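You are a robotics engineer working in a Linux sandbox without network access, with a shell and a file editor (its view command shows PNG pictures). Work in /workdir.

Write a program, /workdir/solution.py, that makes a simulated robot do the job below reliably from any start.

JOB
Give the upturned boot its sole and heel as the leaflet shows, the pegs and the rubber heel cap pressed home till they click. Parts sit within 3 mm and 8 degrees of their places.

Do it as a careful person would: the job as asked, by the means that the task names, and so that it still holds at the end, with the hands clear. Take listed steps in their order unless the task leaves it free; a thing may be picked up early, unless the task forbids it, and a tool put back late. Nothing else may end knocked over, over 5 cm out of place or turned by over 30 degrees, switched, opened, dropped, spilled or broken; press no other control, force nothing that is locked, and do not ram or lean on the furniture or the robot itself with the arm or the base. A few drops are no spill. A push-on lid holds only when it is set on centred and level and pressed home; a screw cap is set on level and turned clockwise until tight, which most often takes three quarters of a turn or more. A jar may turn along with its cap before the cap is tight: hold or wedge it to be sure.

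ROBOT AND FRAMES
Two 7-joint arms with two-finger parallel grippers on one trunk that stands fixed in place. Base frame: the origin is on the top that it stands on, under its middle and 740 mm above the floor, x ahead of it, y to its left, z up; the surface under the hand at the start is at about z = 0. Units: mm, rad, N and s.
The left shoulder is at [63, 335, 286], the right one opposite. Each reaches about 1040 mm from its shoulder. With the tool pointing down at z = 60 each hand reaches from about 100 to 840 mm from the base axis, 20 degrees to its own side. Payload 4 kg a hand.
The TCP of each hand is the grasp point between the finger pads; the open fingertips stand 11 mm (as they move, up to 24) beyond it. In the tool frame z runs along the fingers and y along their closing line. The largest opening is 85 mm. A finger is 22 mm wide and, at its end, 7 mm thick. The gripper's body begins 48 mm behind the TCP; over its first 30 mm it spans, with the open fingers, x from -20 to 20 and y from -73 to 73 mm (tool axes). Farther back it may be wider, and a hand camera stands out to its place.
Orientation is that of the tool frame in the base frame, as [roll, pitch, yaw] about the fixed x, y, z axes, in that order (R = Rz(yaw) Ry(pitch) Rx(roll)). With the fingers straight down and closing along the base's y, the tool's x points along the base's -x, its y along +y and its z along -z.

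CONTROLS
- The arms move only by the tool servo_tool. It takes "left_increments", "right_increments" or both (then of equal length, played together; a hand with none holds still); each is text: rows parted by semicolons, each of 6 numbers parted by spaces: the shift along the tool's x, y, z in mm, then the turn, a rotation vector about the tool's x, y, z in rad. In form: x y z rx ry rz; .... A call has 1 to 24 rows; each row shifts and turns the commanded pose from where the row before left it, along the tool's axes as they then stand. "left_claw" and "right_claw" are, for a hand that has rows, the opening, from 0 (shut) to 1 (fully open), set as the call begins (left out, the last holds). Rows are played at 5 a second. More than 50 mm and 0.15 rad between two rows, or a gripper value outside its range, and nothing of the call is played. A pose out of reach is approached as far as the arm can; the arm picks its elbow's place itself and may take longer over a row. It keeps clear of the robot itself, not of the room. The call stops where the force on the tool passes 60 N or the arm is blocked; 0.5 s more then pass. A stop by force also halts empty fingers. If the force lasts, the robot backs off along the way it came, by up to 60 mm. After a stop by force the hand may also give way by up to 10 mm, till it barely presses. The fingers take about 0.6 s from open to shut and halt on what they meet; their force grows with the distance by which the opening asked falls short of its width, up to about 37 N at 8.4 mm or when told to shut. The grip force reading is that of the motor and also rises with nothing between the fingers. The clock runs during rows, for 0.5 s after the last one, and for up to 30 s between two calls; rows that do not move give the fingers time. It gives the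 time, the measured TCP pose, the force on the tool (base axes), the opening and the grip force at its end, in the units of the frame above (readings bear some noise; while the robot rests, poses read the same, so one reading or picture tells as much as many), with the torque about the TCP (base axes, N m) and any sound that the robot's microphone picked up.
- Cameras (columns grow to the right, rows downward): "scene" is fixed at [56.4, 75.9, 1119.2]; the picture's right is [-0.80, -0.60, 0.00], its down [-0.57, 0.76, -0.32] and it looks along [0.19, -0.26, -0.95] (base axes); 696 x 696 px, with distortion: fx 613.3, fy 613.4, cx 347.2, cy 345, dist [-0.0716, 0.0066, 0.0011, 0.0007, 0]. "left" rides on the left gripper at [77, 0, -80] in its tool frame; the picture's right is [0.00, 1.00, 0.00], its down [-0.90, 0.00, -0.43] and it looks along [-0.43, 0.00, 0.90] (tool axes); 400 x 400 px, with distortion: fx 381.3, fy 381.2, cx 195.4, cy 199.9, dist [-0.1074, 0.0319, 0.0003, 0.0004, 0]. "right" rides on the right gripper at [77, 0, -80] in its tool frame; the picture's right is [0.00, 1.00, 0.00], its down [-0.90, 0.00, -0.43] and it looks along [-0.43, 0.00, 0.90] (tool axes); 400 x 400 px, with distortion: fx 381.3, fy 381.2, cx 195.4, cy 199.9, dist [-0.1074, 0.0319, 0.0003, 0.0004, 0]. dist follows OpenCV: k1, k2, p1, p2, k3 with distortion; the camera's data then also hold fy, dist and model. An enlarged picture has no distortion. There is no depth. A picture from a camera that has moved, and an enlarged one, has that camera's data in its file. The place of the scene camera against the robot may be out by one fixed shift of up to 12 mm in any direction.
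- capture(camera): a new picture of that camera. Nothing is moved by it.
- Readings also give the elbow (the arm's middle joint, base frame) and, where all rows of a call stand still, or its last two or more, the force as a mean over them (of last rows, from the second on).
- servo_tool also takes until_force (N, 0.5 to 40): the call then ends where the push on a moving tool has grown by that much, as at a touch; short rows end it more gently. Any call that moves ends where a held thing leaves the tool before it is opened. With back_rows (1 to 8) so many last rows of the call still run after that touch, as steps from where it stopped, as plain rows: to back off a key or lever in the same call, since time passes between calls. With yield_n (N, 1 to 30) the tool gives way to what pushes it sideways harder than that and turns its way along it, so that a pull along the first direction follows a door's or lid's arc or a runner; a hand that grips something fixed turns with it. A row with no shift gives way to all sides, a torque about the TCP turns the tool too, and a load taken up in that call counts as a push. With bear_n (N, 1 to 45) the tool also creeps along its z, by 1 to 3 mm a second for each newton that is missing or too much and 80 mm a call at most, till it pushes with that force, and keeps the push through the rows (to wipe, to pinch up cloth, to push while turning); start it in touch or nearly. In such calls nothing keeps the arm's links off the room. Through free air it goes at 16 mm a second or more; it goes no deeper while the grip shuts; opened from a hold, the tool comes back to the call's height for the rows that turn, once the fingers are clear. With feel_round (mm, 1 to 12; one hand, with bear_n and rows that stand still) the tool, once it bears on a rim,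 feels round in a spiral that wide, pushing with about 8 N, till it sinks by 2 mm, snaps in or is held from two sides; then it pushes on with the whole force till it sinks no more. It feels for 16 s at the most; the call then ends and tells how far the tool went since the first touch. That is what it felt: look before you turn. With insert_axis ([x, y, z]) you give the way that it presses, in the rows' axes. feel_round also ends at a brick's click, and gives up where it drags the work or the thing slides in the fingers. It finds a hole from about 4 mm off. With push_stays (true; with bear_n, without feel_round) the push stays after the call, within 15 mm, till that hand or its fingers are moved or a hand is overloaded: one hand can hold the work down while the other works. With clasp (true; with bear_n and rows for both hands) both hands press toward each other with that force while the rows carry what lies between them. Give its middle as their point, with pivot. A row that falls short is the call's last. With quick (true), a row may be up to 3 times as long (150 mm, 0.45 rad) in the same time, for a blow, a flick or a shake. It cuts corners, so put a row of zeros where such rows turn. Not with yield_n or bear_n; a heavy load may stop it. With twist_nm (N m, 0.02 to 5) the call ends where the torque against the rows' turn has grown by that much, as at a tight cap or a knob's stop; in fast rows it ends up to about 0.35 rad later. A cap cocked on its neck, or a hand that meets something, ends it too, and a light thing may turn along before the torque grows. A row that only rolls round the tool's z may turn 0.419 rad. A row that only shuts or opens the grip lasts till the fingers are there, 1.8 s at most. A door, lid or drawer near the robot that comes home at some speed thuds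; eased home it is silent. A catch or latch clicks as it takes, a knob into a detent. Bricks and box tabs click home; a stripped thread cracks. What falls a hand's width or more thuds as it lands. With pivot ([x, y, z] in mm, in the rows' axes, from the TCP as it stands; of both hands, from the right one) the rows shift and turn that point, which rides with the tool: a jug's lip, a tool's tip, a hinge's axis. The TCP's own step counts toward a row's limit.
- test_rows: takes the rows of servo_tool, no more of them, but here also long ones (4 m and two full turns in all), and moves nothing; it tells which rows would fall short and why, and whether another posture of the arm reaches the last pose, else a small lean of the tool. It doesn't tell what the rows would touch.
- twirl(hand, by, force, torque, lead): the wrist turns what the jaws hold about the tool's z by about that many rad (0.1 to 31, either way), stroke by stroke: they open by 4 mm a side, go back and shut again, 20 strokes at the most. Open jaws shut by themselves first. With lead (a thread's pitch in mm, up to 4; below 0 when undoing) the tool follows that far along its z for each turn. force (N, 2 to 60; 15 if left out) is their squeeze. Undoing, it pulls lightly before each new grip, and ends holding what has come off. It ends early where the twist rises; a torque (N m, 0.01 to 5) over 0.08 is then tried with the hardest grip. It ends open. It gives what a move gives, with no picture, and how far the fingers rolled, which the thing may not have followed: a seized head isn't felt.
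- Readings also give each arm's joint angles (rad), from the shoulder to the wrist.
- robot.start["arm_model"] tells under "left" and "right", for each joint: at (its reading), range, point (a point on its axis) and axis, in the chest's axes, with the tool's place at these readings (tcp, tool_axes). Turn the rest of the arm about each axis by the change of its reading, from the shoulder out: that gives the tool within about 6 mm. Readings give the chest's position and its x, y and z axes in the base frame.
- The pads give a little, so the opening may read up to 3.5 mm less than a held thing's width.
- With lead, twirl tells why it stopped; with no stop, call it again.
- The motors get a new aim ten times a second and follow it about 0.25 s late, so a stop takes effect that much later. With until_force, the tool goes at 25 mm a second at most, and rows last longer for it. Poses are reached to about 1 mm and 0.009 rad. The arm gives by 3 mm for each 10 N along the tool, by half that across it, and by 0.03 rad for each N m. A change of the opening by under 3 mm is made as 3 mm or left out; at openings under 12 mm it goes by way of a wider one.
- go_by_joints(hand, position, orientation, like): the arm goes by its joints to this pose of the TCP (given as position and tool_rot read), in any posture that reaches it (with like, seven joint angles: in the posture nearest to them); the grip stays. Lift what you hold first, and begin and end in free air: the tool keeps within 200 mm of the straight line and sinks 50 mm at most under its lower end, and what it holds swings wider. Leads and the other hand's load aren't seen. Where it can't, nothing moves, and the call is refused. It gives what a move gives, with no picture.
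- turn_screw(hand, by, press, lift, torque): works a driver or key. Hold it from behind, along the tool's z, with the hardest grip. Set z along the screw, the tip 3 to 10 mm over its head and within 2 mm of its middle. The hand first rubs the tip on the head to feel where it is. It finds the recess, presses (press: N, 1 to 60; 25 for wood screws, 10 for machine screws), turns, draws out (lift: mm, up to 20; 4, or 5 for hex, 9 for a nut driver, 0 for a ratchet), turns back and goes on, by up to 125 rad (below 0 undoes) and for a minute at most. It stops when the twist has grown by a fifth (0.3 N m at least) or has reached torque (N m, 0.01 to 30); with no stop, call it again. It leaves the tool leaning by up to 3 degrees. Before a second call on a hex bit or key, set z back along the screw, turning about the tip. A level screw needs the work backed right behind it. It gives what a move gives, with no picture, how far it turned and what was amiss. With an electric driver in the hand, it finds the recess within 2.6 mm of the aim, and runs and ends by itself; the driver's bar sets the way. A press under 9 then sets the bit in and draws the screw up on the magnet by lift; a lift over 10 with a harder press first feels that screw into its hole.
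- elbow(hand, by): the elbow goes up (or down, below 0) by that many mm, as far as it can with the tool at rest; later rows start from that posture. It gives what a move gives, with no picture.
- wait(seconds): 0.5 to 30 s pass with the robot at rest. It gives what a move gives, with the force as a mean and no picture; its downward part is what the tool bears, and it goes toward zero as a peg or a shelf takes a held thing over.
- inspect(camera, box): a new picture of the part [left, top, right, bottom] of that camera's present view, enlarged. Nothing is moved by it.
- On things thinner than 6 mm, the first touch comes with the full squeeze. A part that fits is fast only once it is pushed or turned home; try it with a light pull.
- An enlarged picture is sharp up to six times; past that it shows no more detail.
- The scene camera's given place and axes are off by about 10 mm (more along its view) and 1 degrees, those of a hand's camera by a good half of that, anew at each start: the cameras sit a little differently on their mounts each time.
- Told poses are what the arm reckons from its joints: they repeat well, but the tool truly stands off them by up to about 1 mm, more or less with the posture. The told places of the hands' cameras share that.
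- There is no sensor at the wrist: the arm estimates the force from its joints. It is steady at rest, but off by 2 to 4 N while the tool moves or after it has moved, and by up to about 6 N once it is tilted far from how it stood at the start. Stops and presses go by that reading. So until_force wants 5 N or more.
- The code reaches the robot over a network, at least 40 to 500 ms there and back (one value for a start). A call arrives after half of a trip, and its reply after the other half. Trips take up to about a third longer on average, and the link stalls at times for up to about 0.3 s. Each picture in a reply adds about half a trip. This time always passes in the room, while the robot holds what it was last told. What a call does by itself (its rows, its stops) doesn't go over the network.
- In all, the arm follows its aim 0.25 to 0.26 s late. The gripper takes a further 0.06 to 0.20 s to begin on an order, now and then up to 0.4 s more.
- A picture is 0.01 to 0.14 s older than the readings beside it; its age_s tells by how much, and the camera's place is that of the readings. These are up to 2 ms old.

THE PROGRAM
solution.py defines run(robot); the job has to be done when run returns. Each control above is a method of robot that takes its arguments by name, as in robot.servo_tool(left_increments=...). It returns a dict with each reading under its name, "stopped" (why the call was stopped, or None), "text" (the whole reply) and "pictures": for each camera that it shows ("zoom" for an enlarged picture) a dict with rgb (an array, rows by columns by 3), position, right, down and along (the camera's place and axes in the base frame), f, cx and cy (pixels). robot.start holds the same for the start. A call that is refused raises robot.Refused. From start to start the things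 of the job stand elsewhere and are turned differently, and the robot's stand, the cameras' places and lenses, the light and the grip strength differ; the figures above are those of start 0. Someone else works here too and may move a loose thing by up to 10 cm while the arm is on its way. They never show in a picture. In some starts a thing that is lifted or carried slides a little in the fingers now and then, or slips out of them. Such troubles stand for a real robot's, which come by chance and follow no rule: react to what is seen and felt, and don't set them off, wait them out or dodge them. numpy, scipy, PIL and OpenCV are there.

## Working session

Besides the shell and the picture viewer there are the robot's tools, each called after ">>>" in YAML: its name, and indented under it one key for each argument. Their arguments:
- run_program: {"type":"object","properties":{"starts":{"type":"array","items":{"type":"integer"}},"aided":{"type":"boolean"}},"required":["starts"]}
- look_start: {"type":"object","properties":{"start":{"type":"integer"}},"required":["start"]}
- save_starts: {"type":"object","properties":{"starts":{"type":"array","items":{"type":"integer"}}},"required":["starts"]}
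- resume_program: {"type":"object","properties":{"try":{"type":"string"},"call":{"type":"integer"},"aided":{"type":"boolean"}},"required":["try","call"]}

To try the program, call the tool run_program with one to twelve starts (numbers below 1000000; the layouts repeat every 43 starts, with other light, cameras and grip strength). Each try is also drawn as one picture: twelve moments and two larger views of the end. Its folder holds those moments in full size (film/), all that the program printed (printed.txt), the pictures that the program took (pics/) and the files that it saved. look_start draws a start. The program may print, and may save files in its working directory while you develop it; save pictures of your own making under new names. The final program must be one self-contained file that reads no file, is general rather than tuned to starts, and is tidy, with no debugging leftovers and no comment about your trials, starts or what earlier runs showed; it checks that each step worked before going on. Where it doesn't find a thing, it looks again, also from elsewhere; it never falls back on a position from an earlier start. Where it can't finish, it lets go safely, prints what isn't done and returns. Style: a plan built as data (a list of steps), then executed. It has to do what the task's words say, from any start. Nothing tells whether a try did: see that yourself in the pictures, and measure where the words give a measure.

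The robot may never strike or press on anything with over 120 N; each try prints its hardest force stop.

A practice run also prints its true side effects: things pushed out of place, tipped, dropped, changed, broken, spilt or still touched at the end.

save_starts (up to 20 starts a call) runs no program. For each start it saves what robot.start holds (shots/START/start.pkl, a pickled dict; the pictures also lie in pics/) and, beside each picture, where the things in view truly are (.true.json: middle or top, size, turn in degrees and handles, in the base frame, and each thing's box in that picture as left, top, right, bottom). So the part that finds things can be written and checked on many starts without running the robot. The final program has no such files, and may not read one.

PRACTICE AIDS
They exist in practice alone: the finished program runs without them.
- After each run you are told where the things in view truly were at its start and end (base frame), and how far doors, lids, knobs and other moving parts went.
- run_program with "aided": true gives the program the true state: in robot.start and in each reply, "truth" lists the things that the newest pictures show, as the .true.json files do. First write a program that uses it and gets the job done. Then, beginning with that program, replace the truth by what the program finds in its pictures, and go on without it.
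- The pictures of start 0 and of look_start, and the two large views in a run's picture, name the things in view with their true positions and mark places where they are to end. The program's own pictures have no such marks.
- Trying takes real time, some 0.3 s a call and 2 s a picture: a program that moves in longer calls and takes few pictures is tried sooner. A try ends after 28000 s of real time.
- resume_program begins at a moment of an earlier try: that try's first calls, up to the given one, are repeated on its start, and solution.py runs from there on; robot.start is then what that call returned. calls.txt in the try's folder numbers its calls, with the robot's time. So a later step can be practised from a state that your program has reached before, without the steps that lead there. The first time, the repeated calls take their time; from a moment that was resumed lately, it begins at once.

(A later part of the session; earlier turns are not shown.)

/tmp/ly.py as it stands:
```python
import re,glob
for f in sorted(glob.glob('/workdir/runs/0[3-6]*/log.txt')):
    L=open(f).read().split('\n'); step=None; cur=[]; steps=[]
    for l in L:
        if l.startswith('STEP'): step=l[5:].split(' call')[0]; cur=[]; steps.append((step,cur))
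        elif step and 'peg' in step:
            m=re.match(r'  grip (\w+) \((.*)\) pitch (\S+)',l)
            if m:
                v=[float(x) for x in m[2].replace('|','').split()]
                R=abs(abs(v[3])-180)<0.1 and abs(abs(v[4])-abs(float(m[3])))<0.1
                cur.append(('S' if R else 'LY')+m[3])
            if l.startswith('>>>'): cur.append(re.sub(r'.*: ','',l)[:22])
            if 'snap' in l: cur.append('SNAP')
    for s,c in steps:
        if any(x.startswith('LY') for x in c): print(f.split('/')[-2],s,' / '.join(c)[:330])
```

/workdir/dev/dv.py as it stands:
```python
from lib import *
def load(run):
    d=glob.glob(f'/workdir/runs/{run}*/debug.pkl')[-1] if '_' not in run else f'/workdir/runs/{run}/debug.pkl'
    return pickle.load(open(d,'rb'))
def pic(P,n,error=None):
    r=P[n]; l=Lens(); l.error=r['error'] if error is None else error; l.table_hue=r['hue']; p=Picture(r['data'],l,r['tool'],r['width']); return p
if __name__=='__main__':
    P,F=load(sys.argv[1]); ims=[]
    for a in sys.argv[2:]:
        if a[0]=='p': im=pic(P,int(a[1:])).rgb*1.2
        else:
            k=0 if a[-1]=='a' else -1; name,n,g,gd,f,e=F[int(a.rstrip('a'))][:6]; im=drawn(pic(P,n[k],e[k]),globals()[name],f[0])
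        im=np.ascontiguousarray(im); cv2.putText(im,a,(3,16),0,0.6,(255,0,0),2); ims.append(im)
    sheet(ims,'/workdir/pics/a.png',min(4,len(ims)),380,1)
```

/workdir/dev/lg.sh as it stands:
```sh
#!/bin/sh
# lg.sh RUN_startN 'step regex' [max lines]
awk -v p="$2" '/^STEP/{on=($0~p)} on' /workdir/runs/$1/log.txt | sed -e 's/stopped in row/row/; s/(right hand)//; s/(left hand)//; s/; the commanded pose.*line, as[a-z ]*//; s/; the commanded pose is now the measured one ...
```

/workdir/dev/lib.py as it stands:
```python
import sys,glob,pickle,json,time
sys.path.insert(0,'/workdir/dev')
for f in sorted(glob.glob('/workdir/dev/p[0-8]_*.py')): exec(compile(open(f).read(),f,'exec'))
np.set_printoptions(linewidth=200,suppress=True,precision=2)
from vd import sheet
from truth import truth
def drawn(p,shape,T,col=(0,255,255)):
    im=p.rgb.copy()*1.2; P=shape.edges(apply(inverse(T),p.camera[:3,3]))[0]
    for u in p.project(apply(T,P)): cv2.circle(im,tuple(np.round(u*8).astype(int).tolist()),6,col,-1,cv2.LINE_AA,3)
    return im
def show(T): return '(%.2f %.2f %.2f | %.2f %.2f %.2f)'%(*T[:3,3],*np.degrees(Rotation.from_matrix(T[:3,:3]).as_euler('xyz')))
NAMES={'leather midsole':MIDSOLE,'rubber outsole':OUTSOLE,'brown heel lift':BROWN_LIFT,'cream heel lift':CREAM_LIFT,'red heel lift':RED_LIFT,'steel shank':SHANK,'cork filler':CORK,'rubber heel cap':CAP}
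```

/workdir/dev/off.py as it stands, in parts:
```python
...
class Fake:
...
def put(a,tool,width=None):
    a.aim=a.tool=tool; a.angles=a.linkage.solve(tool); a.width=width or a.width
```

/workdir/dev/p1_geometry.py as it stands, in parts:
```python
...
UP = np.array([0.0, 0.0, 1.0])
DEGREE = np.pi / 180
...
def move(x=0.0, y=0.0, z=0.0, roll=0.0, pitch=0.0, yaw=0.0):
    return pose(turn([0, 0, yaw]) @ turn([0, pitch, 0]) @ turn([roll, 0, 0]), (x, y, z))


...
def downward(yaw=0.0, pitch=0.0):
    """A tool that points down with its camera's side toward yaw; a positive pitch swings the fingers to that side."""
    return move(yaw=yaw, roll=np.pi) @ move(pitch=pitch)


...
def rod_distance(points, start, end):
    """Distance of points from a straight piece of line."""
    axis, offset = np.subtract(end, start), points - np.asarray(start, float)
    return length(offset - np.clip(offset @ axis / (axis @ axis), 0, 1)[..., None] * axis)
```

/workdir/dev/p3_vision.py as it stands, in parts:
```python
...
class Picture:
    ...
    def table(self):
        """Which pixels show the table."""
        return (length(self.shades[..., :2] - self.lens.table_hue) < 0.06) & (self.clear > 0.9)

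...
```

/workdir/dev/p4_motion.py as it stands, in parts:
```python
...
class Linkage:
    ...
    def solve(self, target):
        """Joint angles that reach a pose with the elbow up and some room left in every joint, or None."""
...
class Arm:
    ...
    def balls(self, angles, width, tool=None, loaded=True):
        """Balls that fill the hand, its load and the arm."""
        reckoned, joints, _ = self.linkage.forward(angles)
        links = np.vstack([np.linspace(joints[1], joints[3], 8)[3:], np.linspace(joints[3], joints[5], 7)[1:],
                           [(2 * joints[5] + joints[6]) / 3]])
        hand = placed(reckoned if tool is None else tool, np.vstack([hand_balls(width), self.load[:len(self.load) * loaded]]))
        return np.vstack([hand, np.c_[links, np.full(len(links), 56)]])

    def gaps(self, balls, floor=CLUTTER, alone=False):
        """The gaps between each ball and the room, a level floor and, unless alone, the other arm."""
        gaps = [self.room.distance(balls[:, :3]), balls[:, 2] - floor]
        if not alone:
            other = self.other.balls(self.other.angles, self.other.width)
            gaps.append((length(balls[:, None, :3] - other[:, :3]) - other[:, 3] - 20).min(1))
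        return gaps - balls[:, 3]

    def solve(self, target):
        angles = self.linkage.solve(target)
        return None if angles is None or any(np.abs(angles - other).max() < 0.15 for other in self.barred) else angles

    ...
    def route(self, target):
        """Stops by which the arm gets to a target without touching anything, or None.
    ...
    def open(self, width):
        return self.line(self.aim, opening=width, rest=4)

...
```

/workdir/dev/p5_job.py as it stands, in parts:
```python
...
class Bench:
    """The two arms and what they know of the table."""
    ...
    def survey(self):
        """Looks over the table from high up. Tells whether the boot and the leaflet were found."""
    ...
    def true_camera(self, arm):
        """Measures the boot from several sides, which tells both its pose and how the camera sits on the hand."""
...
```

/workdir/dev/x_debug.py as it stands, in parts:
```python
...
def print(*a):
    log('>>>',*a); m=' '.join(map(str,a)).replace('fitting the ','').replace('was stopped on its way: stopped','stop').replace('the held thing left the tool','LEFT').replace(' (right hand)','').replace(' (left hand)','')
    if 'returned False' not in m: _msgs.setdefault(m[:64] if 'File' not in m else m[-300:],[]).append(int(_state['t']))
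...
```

View /workdir/runs/066_start33/film.png

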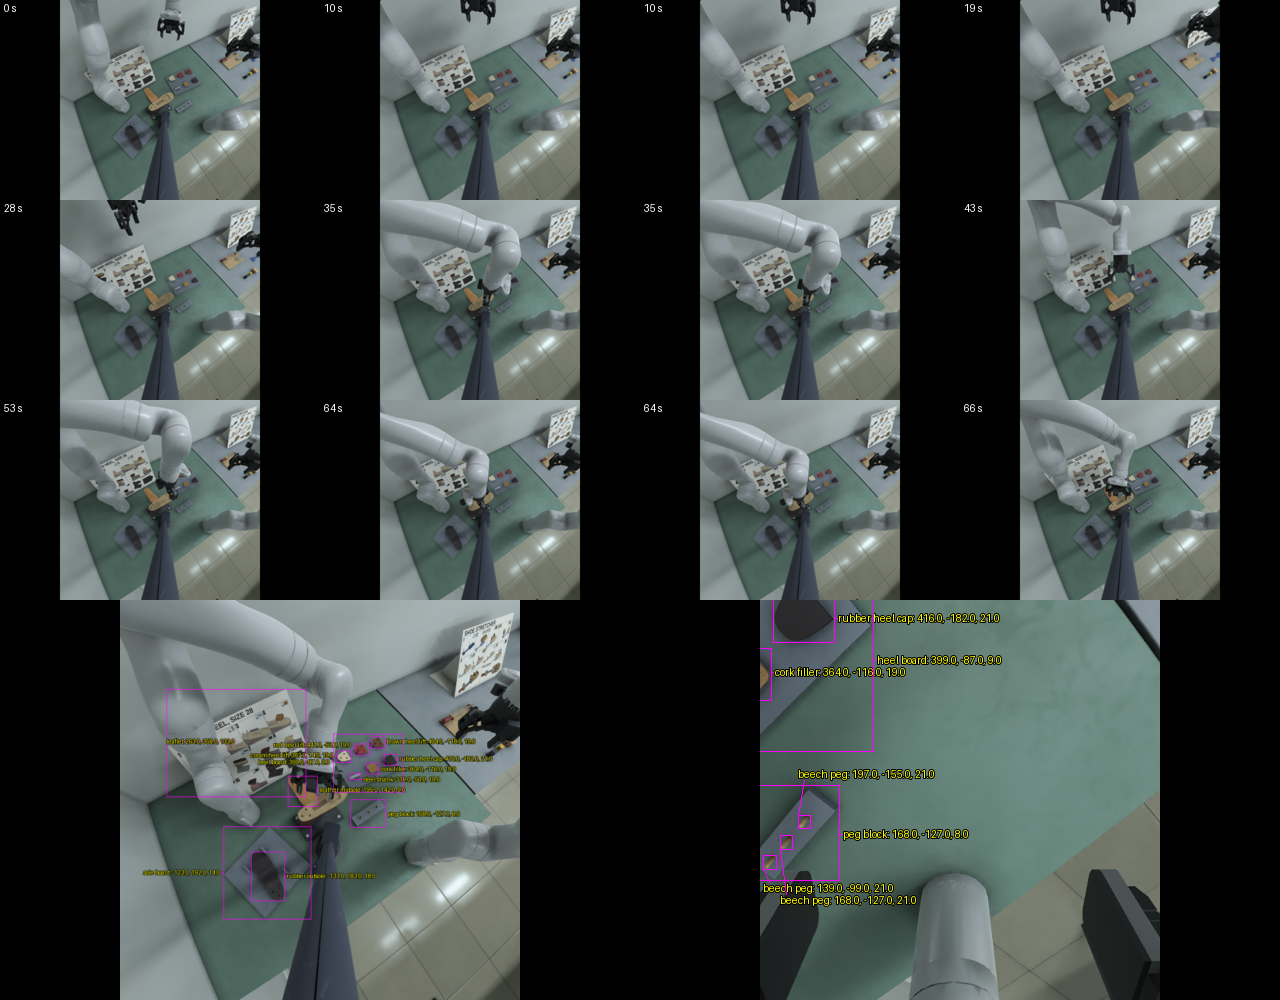

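```bash
cd /workdir; ls runs/066_start33; cat dev/off.py; grep -c . runs/041_start7/log.txt; grep ">>>" runs/041_start7/log.txt | cut -c1-150 | head
```

```text
calls.txt
debug.pkl
film
film.png
log.txt
pics
printed.txt
solution.py
states.pkl
from dv import *
class Fake:
    class Refused(Exception): pass
    def __init__(s,start): s.start=start
def bench_at(run,name):
    states,start=pickle.load(open(f'/workdir/runs/{run}/states.pkl','rb')); st=states[name]
    b=Bench(Fake(start)); vars(b.room).update(st['room']); b.boots=st['boots']; b.active=b.arms[st['active']]; b.unseen=st['unseen']
    for n,a in b.arms.items():
        a.aim=a.tool=st['arms'][n]['aim']; vars(a.lens).update(st['arms'][n]['lens']); s=a.linkage.solve(a.aim); a.angles=a.angles if s is None else s
    return b
def put(a,tool,width=None):
    a.aim=a.tool=tool; a.angles=a.linkage.solve(tool); a.width=width or a.width
372
>>> fitting the peg 1: the pegs did not find the holes
>>> leather midsole: probe [1.4 0. ]
>>> fitting the rubber outsole: it yields, and has to be taken by its middle
>>> The sole and the heel are fitted.
```

```bash
cd /workdir/dev; head -20 dv.py; cat > replay.py <<'E'
from dv import *
class Replay:
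    """ideal motion, recorded pictures in order"""
    class Refused(Exception): pass
    def __init__(s,run):
        s.pics,_=pickle.load(open(f'/workdir/runs/{run}/debug.pkl','rb')); s.start=pickle.load(open(f'/workdir/runs/{run}/states.pkl','rb'))[1]; s.n=2; s.state=dict(s.start); s.state['stopped']=None
    def go_by_joints(s,hand,position,orientation,like):
        s.state.update({hand+'_position':position,hand+'_tool_rot':orientation,hand+'_joint angles':like}); print('go',hand,np.round(position)); return dict(s.state)
    def capture(s,camera):
        s.n+=1; return dict(pictures={camera:s.pics[s.n-1]['data']})
E
cat > t33.py <<'E'
from replay import *
b=Bench(Replay('066_start33')); print(b.survey()); print(b.true_camera(b.left))
idle=b.left; print(idle.angles, idle.gaps(idle.balls(idle.angles,idle.width)).min(1))
print(b.room.leaflet, b.room.walls[1].round())
for yaw,(reach,height,pitch) in product(np.arange(-120,121,15),((270,330,0),(380,660,40))):
    tool = move(*idle.linkage.shoulder[:2], height, yaw=yaw * DEGREE) @ move(reach) @ downward(0, pitch * DEGREE)
    a=idle.solve(tool)
    if a is not None:
        g=idle.gaps(idle.balls(a,85)); print(yaw,height,g.min(1).round(),g.argmin(1), (idle.route(tool) is not None) if g.min()>10 else '')
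pickle.dump((vars(b.room),b.left.angles,b.left.aim),open('/tmp/r33.pkl','wb'))
E
python3 t33.py
```

```text
from lib import *
def load(run):
    d=glob.glob(f'/workdir/runs/{run}*/debug.pkl')[-1] if '_' not in run else f'/workdir/runs/{run}/debug.pkl'
    return pickle.load(open(d,'rb'))
def pic(P,n,error=None):
    r=P[n]; l=Lens(); l.error=r['error'] if error is None else error; l.table_hue=r['hue']; p=Picture(r['data'],l,r['tool'],r['width']); return p
if __name__=='__main__':
    P,F=load(sys.argv[1]); ims=[]
    for a in sys.argv[2:]:
        if a[0]=='p': im=pic(P,int(a[1:])).rgb*1.2
        else:
            k=0 if a[-1]=='a' else -1; name,n,g,gd,f,e=F[int(a.rstrip('a'))][:6]; im=drawn(pic(P,n[k],e[k]),globals()[name],f[0])
        im=np.ascontiguousarray(im); cv2.putText(im,a,(3,16),0,0.6,(255,0,0),2); ims.append(im)
    sheet(ims,'/workdir/pics/a.png',min(4,len(ims)),380,1)
go left [400. 130. 470.]
go right [ 343. -218.  492.]
go right [ 310. -280.  500.]
go right [ 310. -280.  470.]
go left [330. 230. 470.]
True
go right [ 330. -330.  330.]
go left [122.  22. 268.]
go left [198.  68. 265.]
go left [139.  26. 287.]
go left [248.  48. 244.]
go left [100.  62. 199.]
go left [127.  72. 198.]
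True
[ 0.89  0.23 -0.02  2.1  -0.38  1.11  2.43] [ 38.21 142.79 268.89]
(array([[  0.69,  -0.73,   0.  , 224.23],
       [  0.73,   0.69,   0.  , 274.66],
       [  0.  ,   0.  ,   1.  ,   0.  ],
       [  0.  ,   0.  ,   0.  ,   1.  ]]), np.float64(-185.53175161838692), np.float64(153.71043691060723)) [713. 674. 632. 585. 543. 526. 523. 515. 504. 488. 469. 447. 444. 440. 434. 424. 410. 394. 375. 352. 328. 300. 271. 239. 220. 199. 177.]
-120 330 [ -6. 277. 287.] [11  0 26] 
-120 660 [-32. 366. 246.] [17 28 16] 
-105 330 [-48. 277. 235.] [23  0 23] 
-105 660 [-53. 366. 198.] [18 28  5] 
-90 330 [ -9. 277. 215.] [25  0 23] 
-90 660 [-23. 366. 195.] [32 28  5] 
-75 330 [-12. 277. 244.] [32  0 23] 
-75 660 [-35. 366. 196.] [32 28  4] 
-60 330 [-18. 277. 252.] [32  0 23] 
-60 660 [-44. 366. 221.] [32 28  4] 
-45 330 [-21. 277. 294.] [32  0 23] 
-45 660 [-49. 366. 273.] [32 28  8] 
-30 330 [-22. 277. 363.] [32  0 25] 
-30 660 [-49. 366. 341.] [32 28 10] 
-15 330 [-21. 277. 424.] [32  0 11] 
-15 660 [-46. 366. 426.] [32 28 10] 
0 330 [-22. 277. 491.] [26  0 11] 
0 660 [-57. 366. 518.] [16 28 11] 
15 330 [-79. 277. 528.] [26  0 32] 
15 660 [-115.  366.  522.] [ 5 28 32] 
30 330 [-147.  277.  519.] [26  0 32] 
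30 660 [-182.  366.  505.] [16 28 32] 
45 330 [-203.  277.  510.] [23  0 32] 
45 660 [-240.  366.  491.] [ 5 28 32] 
60 330 [-245.  277.  503.] [23  0 32] 
60 660 [-275.  366.  479.] [ 5 28 32] 
75 330 [-264.  277.  498.] [23  0 32] 
75 660 [-294.  366.  472.] [23 28 32] 
90 330 [-267.  277.  495.] [23  0 32] 
90 660 [-296.  366.  467.] [23 28 32] 
105 330 [-272.  277.  495.] [23  0 32] 
105 660 [-302.  366.  468.] [23 28 32] 
120 330 [-287.  277.  497.] [23  0 32] 
120 660 [-316.  366.  474.] [23 28 32] 
```

```bash
cd /workdir/dev; cat > t33b.py <<'E'
from off import *
start=pickle.load(open('/workdir/runs/066_start33/states.pkl','rb'))[1]
b=Bench(Fake(start)); r,an,aim=pickle.load(open('/tmp/r33.pkl','rb')); vars(b.room).update(r); idle=b.left; idle.angles=an; idle.aim=idle.tool=aim
put(b.right,move(330,-330,330)@downward(0,0))
places=[b.room.boot[:3,3]]
def distance(angles):
    balls = idle.balls(angles, idle.width)
    rods = [(place * [1, 1, 0], place * [1, 1, 0] + 700 * UP) for place in places]
    rods += [(top, b.right.linkage.shoulder + 400 * UP) for _, top in rods]
    return min(np.min(rod_distance(balls[:, :3], *rod) - balls[:, 3]) for rod in rods)
for yaw,(reach,height,pitch) in product(np.arange(-180,31,15),((270,330,0),(380,660,40),(260,450,-15),(400,400,10))):
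    tool = move(*idle.linkage.shoulder[:2], height, yaw=yaw * DEGREE) @ move(reach) @ downward(0, pitch * DEGREE)
    a=idle.solve(tool)
    if a is not None:
        g=idle.gaps(idle.balls(a,85))
        if g.min()>-10: print(yaw,height,g.min(1).round(),g.argmin(1), round(distance(a)),(idle.route(tool) is not None) if g.min()>10 else '')
print(b.room.table.min(0),b.room.table.max(0))
E
python3 t33b.py
```

```text
-120 330 [ -6. 277. 287.] [11  0 26] 63 
-90 330 [ -9. 277. 215.] [25  0 23] -45 
-90 400 [  0. 346. 102.] [39  0 23] -50 
-75 400 [ 30. 346. 159.] [28  0 23] 5 True
-60 400 [ 30. 346. 171.] [28  0 23] 59 True
-45 400 [ 30. 346. 234.] [28  0 10] 108 True
-30 400 [ 28. 346. 308.] [28  0 10] 145 True
-15 400 [ -0. 346. 405.] [16  0 10] 170 
[ -75.98 -592.13] [827.96 440.  ]
```

```bash
cd /workdir; for s in 38 42 40; do echo == $s; dev/lg.sh 066_start$s 'peg 3' 400 170 | grep -E "grip|TRUTH|>>>|u8|FORCED" | sed 's/TRUTH.*\(\[[^]]*\] y[-0-9]* t[0-9]*\) | found/T \1 found/' | head -18; done
```

```text
== 38
>>> refused
>>> refused
>>> peg 3: the right hand did not get where it was sent
 T [329.0, 104.0, 152.0] y78 t178 found [ 144. -133. 2.] side 1
 grip left (-20.10 -0.00 5.25 | -0.00 90.00 0.00) pitch 0 cost 0.0 side 1 cpu 0.2
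 l line t614 #285 [ 145.2 -143.4 24.7] err [ 0.09 -1.06 -9.87 -0.11 -0.01 0.12] w14.8/0 F[-0. 3. 0.] u8 row 7 : FORCE
>>> peg 3: the fingers met something on their way down
 T [329.0, 104.0, 152.0] y78 t178 found [ 144. -132. 2.] side 1
 grip left (-20.10 0.00 29.25 | 180.00 -90.00 0.00) pitch 0 cost 0.0 side 1 cpu 0.3
 l line t642 #299 [ 141.8 -120.4 24.7] err [ 0.03 0.82 -15.51 -0.1 0.26 0.13] w14.8/0 F[-1. 2. 0.] u8 row 6 : FORCE
>>> peg 3: the fingers met something on their way down
>>> peg 3: it was not found
 T [329.0, 104.0, 152.0] y78 t178 found [ 144. -134. 2.] side 1
 grip left (-22.19 -0.00 8.96 | 180.00 58.00 180.00) pitch 32 cost 0.0 side 1 cpu 0.1
 l line t976 #424 [ 144.7 -139.2 26.6] err [ 2.13 -0.34 -9.08 0.05 -0.16 0.07] w14.8/0 F[-2. 4. 0.] u8 row 9 : FORCE
>>> peg 3: the fingers met something on their way down
 T [329.0, 104.0, 152.0] y78 t178 found [ 144. -132. 2.] side 1
 grip left (-22.19 -0.00 32.96 | 180.00 58.00 180.00) pitch 32 cost 0.0 side 1 cpu 0.2
== 42
 T [329.0, 54.0, 152.0] y-40 t0 found [ 197. -146. 2.] side 1
 grip left (-20.10 0.00 29.25 | 180.00 -90.00 0.00) pitch 0 cost 0.0 side 1 cpu 0.3
 l line t496 #234 [ 198.1 -134. 24.6] err [ 0.21 0.04 -15.49 0.21 -0.13 0.31] w14.8/0 F[-2. 0. 2.] u8 row 6 : FORCE
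>>> peg 3: the fingers met something on their way down
 T [329.0, 54.0, 152.0] y-40 t0 found [ 197. -146. 2.] side 1
 grip left (-20.10 -0.00 5.25 | -0.00 90.00 0.00) pitch 0 cost 0.0 side 1 cpu 0.3
 l line t524 #247 [ 195.3 -157.8 24.7] err [ 0.44 -0.39 -15.39 -0.03 -0.21 -0.02] w15.2/0 F[-1. 0. 3.] u8 row 6 : FORCE
>>> peg 3: the fingers met something on their way down
 T [329.0, 54.0, 152.0] y-40 t0 found [ 197. -146. 2.] side 1
 grip left (-20.68 -0.00 38.87 | 180.00 45.00 180.00) pitch 45 cost 0.0 side 1 cpu 0.1
 l line t557 #264 [ 198.9 -126. 25.5] err [ 1.83 -0.46 -8.92 0.08 0.16 0.02] w15.2/0 F[-1. 1. -0.] u8 row 9 : FORCE
>>> peg 3: the fingers met something on their way down
 T [329.0, 54.0, 152.0] y-40 t0 found [ 197. -146. 2.] side 1
 grip left (-20.10 0.00 29.25 | 180.00 -90.00 0.00) pitch 0 cost 0.0 side 1 cpu 0.3
 l line t588 #280 [ 197.8 -133.8 24.7] err [ 0.3 -0.15 -15.12 0.09 0.13 -0.05] w14.8/0 F[-1. 1. 3.] u8 row 6 : FORCE
>>> peg 3: the fingers met something on their way down
 T [329.0, 54.0, 152.0] y-40 t0 found [ 197. -146. 2.] side 1
 grip left (-20.10 -0.00 5.25 | -0.00 90.00 0.00) pitch 0 cost 0.0 side 1 cpu 0.3
== 40
>>> peg 3: it was not found
 T [329.0, 204.0, 152.0] y-76 t0 found [238. 79. 2.] side 1
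 grip left (-22.19 -0.00 1.54 | 0.00 58.00 0.00) pitch -32 cost 0.0 side 1 cpu 0.7
>>> peg 3: the left arm has no free way
 T [329.0, 204.0, 152.0] y-76 t0 found [239. 79. 2.] side 1
 grip left (-22.19 -0.00 1.54 | 0.00 58.00 0.00) pitch -32 cost 0.0 side 1 cpu 0.3
 l line t782 #311 [239.5 64.1 26.8] err [ 0.74 0.4 -0.25 -0.19 -0.06 -0.15] w14.8/0 F[0. 2. 5.] u8 
 FORCED DROP at (345.00 257.30 229.40 | -113.73 26.07 115.39)
>>> peg 3: drop
 T [329.0, 204.0, 152.0] y-76 t0 found [249. 266. 2.] side 1
 grip right (-20.10 0.00 5.25 | 180.00 -90.00 0.00) pitch 0 cost 0.0 side 1 cpu 1.0
 r line t875 #348 [233.3 261.8 20.6] err [ -0.25 0.24 -10.39 0.1 -0.01 -0.27] w14.8/0 F[ 1. 0. -0.] u8 row 13 : FORCE
>>> peg 3: the fingers met something on their way down
>>> peg 3: it was not found
 T [329.0, 204.0, 152.0] y-76 t0 found [249. 266. 2.] side 1
 grip right (-20.10 0.00 5.25 | 180.00 -90.00 0.00) pitch 0 cost 0.0 side 1 cpu 1.1
 r line t1267 #477 [233.5 261.9 20.9] err [ -0.31 -0.15 -10.07 0.04 -0.12 -0.34] w15.2/0 F[-0. 1. -0.] u8 row 13 : FORCE
>>> peg 3: the fingers met something on their way down
```

```bash
cd /workdir; sed -i "s#runs/0\[3-6\]\*/log.txt#runs/'+__import__('sys').argv[1]+'*/log.txt#" /tmp/ly.py; python3 /tmp/ly.py 066; dev/lg.sh 066_start39 'peg 1' 400 190 | sed -n '/drop/,$p' | grep -vE "^ fit|head pan" | head -44
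```

```text
066_start21 peg 2 S0 / drop / LY0 / SNAP
066_start21 peg 3 LY-20 / it does not lie where  / S45 / the fingers met someth / LY-20 / it does not lie where  / LY10 / it does not lie where  / S0 / it does not lie where  / LY0 / it does not lie where  / >>> refused / the left hand did not 
066_start38 peg 1 S0 / drop / S-10 / it slid in the fingers / set_down / attempt returned False / LY0 / >>> refused / SNAP
066_start38 peg 2 S0 / drop / LY0 / >>> refused / SNAP
066_start38 peg 3 >>> refused / >>> refused / the right hand did not / LY0 / the fingers met someth / LY0 / the fingers met someth / it was not found / LY32 / the fingers met someth / LY32 / the fingers met someth / LY0 / the fingers met someth
066_start39 peg 1 S0 / drop / LY60 / the fingers did not cl / LY60 / the left arm has no fr / LY60 / the left arm has no fr / LY60 / the held thing left th / S0 / SNAP
066_start40 peg 1 S0 / drop / LY-20 / probe [-0.7 -1.2] / SNAP
066_start40 peg 3 it was not found / LY-32 / the left arm has no fr / LY-32 / drop / LY0 / the fingers met someth / it was not found / LY0 / the fingers met someth / >>> refused / >>> refused / >>> refused / it was not found
066_start42 peg 1 S-10 / the held thing left th / S0 / drop / LY0 / the fingers met someth / LY0 / the fingers met someth / LY32 / the fingers met someth / LY0 / the fingers met someth / LY0 / the fingers met someth
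066_start42 peg 2 S0 / drop / LY0 / >>> refused / the held thing left th / S0 / SNAP
066_start42 peg 3 LY0 / the fingers met someth / LY0 / the fingers met someth / S45 / the fingers met someth / LY0 / the fingers met someth / LY0 / the fingers met someth / LY32 / the fingers met someth / LY32 / the fingers met someth
>>> peg 1: drop
 r travel t152 #60 [ 250.9 -139.1 330. ] err [-0.38 -0.21 0.2 -0.09 -0. 0.02] w0.0/36 F[ 0. 1. -1.] 
 l travel t157 #61 [294.8 234.1 206.5] err [-0.34 0.23 -0.05 0.02 0.11 0. ] w85.1/0 F[ 1. 0. -0.] 
 r travel t160 #63 [ 320.8 -260.1 330. ] err [ 0.13 -0.09 0.7 0.21 0.11 -0.24] w0.0/36 F[0. 1. 0.] 
 l travel t166 #65 [275.3 29.5 99.4] err [ 0.4 -0.12 0.01 0.05 0. 0.08] w85.1/0 F[-0. -1. -0.] 
 TRUTH [262.0, 67.0, 3.0] y36 t90 [249.0, -54.0, 21.0] y-83 t0 [254.0, -94.0, 21.0] y-83 t0 | found [262. 69. 2.] side 1
 grip right (-17.33 0.00 -10.56 | 0.00 -30.00 180.00) pitch 60 cost 0.0 side 1 cpu 0.4
 route left 5 cpu 0.4
 route left 5 cpu 0.4
 l travel t179 #72 [328.7 598.7 660. ] err [-0.11 -0.42 -0.09 -0.16 -0.01 0.15] w85.1/0 F[ 0. 0. -2.] 
 r travel t188 #73 [301.9 14.5 62. ] err [-0.24 -0.29 0.12 0.09 -0.09 0.17] w0.0/36 F[ 3. 2. -3.] 
 r line t190 #74 [301.9 14.5 62. ] err [-0.27 -0.21 0.07 0.09 -0.09 0.17] w14.8/0 F[ 3. 2. -3.] {'opening': 15.0} 
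 r line t192 #76 [289.4 29.4 43.4] err [ 0.07 -0.57 -0.18 0.1 0.35 -0.23] w14.8/0 F[ 3. 2. -2.] u15 
 r line t196 #77 [277.2 46.3 17.8] err [ 2.73 0.91 -6.15 -0.4 -0.8 -0.15] w14.8/0 F[ 2. 2. -2.] u8 row 17 : FORCE
 r line t198 #78 [279.7 42.8 23.1] err [ 0.58 0.02 -0.26 0.04 -0.45 -0.24] w0.0/35 F[1. 4. 1.] {'opening': 0.0} 
 r line t200 #79 [279.7 42.8 23.1] err [ 0.63 -0.16 -0.57 0.15 -0.51 -0.27] w14.8/0 F[ 2. 2. -3.] {'opening': 15.0} 
 r line t201 #80 [291.9 26. 44.7] err [-0.33 -0.47 0.17 0.11 -0.11 -0. ] w14.8/0 F[ 4. 4. -2.] 
>>> peg 1: the fingers did not close on it
 r line t203 #81 [291.9 26. 79.7] err [-0.49 -0.33 0.29 0.11 -0.11 -0. ] w14.8/0 F[ 3. 3. -3.] u15 
 route right 5 cpu 0.3
 route right 5 cpu 0.3
 r travel t232 #86 [ -38.4 -697.1 660. ] err [-0.15 -0.38 0.26 0.15 -0.01 -0.07] w14.8/0 F[-1. -0. 1.] 
 l travel t238 #87 [274.7 194.9 206.5] err [-0.2 -0.04 0. 0.21 -0.12 -0.01] w85.1/0 F[ 2. -1. -2.] 
 l travel t242 #90 [234.5 60. 95.2] err [-0.06 -0.12 0.05 -0.13 -0. 0.1 ] w85.1/0 F[-0. -1. -1.] 
 TRUTH [256.0, 69.0, 3.0] y-130 t90 [249.0, -54.0, 21.0] y-83 t0 [254.0, -94.0, 21.0] y-83 t0 | found [255. 70. 2.] side 1
 grip left (-17.33 0.00 -10.56 | 0.00 -30.00 180.00) pitch 60 cost 0.0 side 1 cpu 0.3
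 route left None cpu 2.3
 l travel t242 #92 [305.7 27.2 62.5] err [ 66.62 -20.98 48.47 -80.75 -22.29 97.3 ] w85.1/0 F[-0. -1. -1.] 
>>> peg 1: the left arm has no free way
 l travel t248 #94 [274.7 194.9 206.5] err [-0.21 -0.77 -0. -0.3 -0.12 -0.07] w85.1/0 F[ 0. -2. -2.] 
 l travel t252 #97 [227.9 61.2 95. ] err [-0.35 -0.23 0.2 0.09 0.23 0.31] w85.1/0 F[ 0. -1. -1.] 
 TRUTH [256.0, 69.0, 3.0] y-130 t90 [249.0, -54.0, 21.0] y-83 t0 [254.0, -94.0, 21.0] y-83 t0 | found [255. 70. 2.] side 1
 grip left (-17.33 0.00 -10.56 | 0.00 -30.00 180.00) pitch 60 cost 0.0 side 1 cpu 0.3
 route left None cpu 2.5
 l travel t252 #99 [305.7 27.1 62.5] err [ 69.33 -24.34 54.03 -80.95 -21.88 97.23] w85.1/0 F[ 0. -1. -1.] 
>>> peg 1: the left arm has no free way
 l travel t259 #101 [283.4 181.4 206.5] err [ 0.08 -0.84 -0.43 0.08 -0.29 0.02] w85.1/0 F[-0. -2. -1.] 
 l travel t263 #104 [227.9 61.2 95. ] err [-0.04 -0.11 0.18 0.03 -0.12 -0.01] w85.1/0 F[ 1. 1. -2.] 
 TRUTH [256.0, 69.0, 3.0] y-130 t90 [249.0, -54.0, 21.0] y-83 t0 [254.0, -94.0, 21.0] y-83 t0 | found [255. 70. 2.] side 1
 grip right (-17.33 0.00 -10.56 | 0.00 -30.00 180.00) pitch 60 cost 0.0 side 1 cpu 0.3
 route left 5 cpu 0.5
 route left 5 cpu 0.5
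 l travel t280 #111 [328.7 598.7 660. ] err [-0.31 0.14 -0.52 0.18 -0.01 0.24] w85.1/0 F[ 1. -0. -2.] 
 r travel t300 #114 [306. 27.2 62.4] err [-0.18 0.21 0.42 0.3 -0.03 0.11] w14.8/0 F[ 3. 3. -2.] 
```

```bash
cd /workdir; dev/lg.sh 066_start21 'peg 3' 900 170 | grep -E -B1 "grip|>>>" | grep -v "^--" | sed 's/TRUTH.*| found/T found/' | cut -c1-140 | head -30
```

```text
 T found [ 89. -16. 2.] side 1
 grip left (-22.38 0.00 29.40 | 180.00 -70.00 -0.00) pitch -20 cost 0.0 side 1 cpu 0.2
 fit54 PEG p[49, 50] (75.20 -25.57 2.08 | 179.55 89.28 -144.69) sup 0.59 moved [ 0.39 -0. 0.07 0.08 0.38 0. ]
>>> peg 3: it does not lie where it was seen
 T found [ 89. -16. 2.] side 1
 grip left (-20.68 -0.00 38.87 | 180.00 45.00 180.00) pitch 45 cost 0.0 side 1 cpu 0.1
 l line t357 #157 [103.2 -5.6 27.6] err [ 1.33 -0.32 -16.96 -0.18 0.21 0.11] w14.4/0 F[-2. -1. 1.] u8 row 5 : FORCE
>>> peg 3: the fingers met something on their way down
 T found [ 88. -16. 2.] side 1
 grip left (-22.38 0.00 29.40 | 180.00 -70.00 -0.00) pitch -20 cost 0.0 side 1 cpu 0.4
 fit60 PEG p[57, 58] (74.04 -26.22 2.41 | -179.12 88.44 -143.52) sup 0.59 moved [ 0.09 -0.17 0.33 0.17 1.46 0. ]
>>> peg 3: it does not lie where it was seen
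 T found [ 413. -621. 14.] side 1
 grip right (-21.64 -0.00 5.19 | 180.00 80.00 180.00) pitch 10 cost 0.0 side 1 cpu 2.7
 fit70 PEG p[64, 65] (413.33 -639.19 22.27 | 1.21 88.42 91.32) sup 0.27 moved [-8.82 -0.8 -1.3 -0.53 -2.45 -0. ]
>>> peg 3: it does not lie where it was seen
 T found [ 414. -605. 23.] side 1
 grip right (0.00 0.00 38.60 | 180.00 0.00 -30.00) pitch 0 cost 0.0 side 1 cpu 0.3
 fit78 PEG p[68, 69] (413.62 -605.16 2.65 | -2.23 1.75 -0.01) sup 0.44 moved [ 0.06 0.43 -2.67 -0.81 0.44 0.01]
>>> peg 3: it does not lie where it was seen
 T found [ 410. -614. 26.] side 1
 grip right (-20.10 -0.00 5.25 | -0.00 90.00 0.00) pitch 0 cost 0.0 side 1 cpu 3.4
 fit87 PEG p[75, 76] (412.90 -630.91 26.07 | -0.97 89.23 89.90) sup 0.33 moved [ 0.11 -2.3 0.01 -0.97 -0.52 -0. ]
>>> peg 3: it does not lie where it was seen
 route left 8 cpu 1.6
>>> refused
 l travel t878 #323 [162.3 412.3 272. ] err [-466.75 198.88 -38.72 24.94 6.06 -137.42] w85.1/0 F[ 3. -1. 0.] left hand out of reach, approac
>>> peg 3: the left hand did not get where it was sent
```

```bash
cd /workdir/dev; cat dv2.py | head -20; python3 dv2.py 066_start21:p48 066_start21:54 066_start21:p50 066_start21:p64
```

```text
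from dv import *
# dv2.py run:fit run:pN ...  (brightened)
ims=[]; cache={}
for a in sys.argv[1:]:
    run,k=a.split(':'); P,F=cache.setdefault(run,None) or load(run); cache[run]=(P,F)
    if k[0]=='p': im=pic(P,int(k[1:])).rgb*1.2
    else:
        name,n,g,gd,f,e=F[int(k)][:6]; p=pic(P,n[-1],e[-1]); p.rgb=255*(p.rgb/255)**0.6; im=drawn(p,globals()[name or 'OUTSOLE'],f[0])
    im=np.ascontiguousarray(im); cv2.putText(im,a[4:],(3,16),0,0.5,(255,0,0),1); ims.append(im)
sheet(ims,'/workdir/pics/a.png',min(4,len(ims)),380,1)
```

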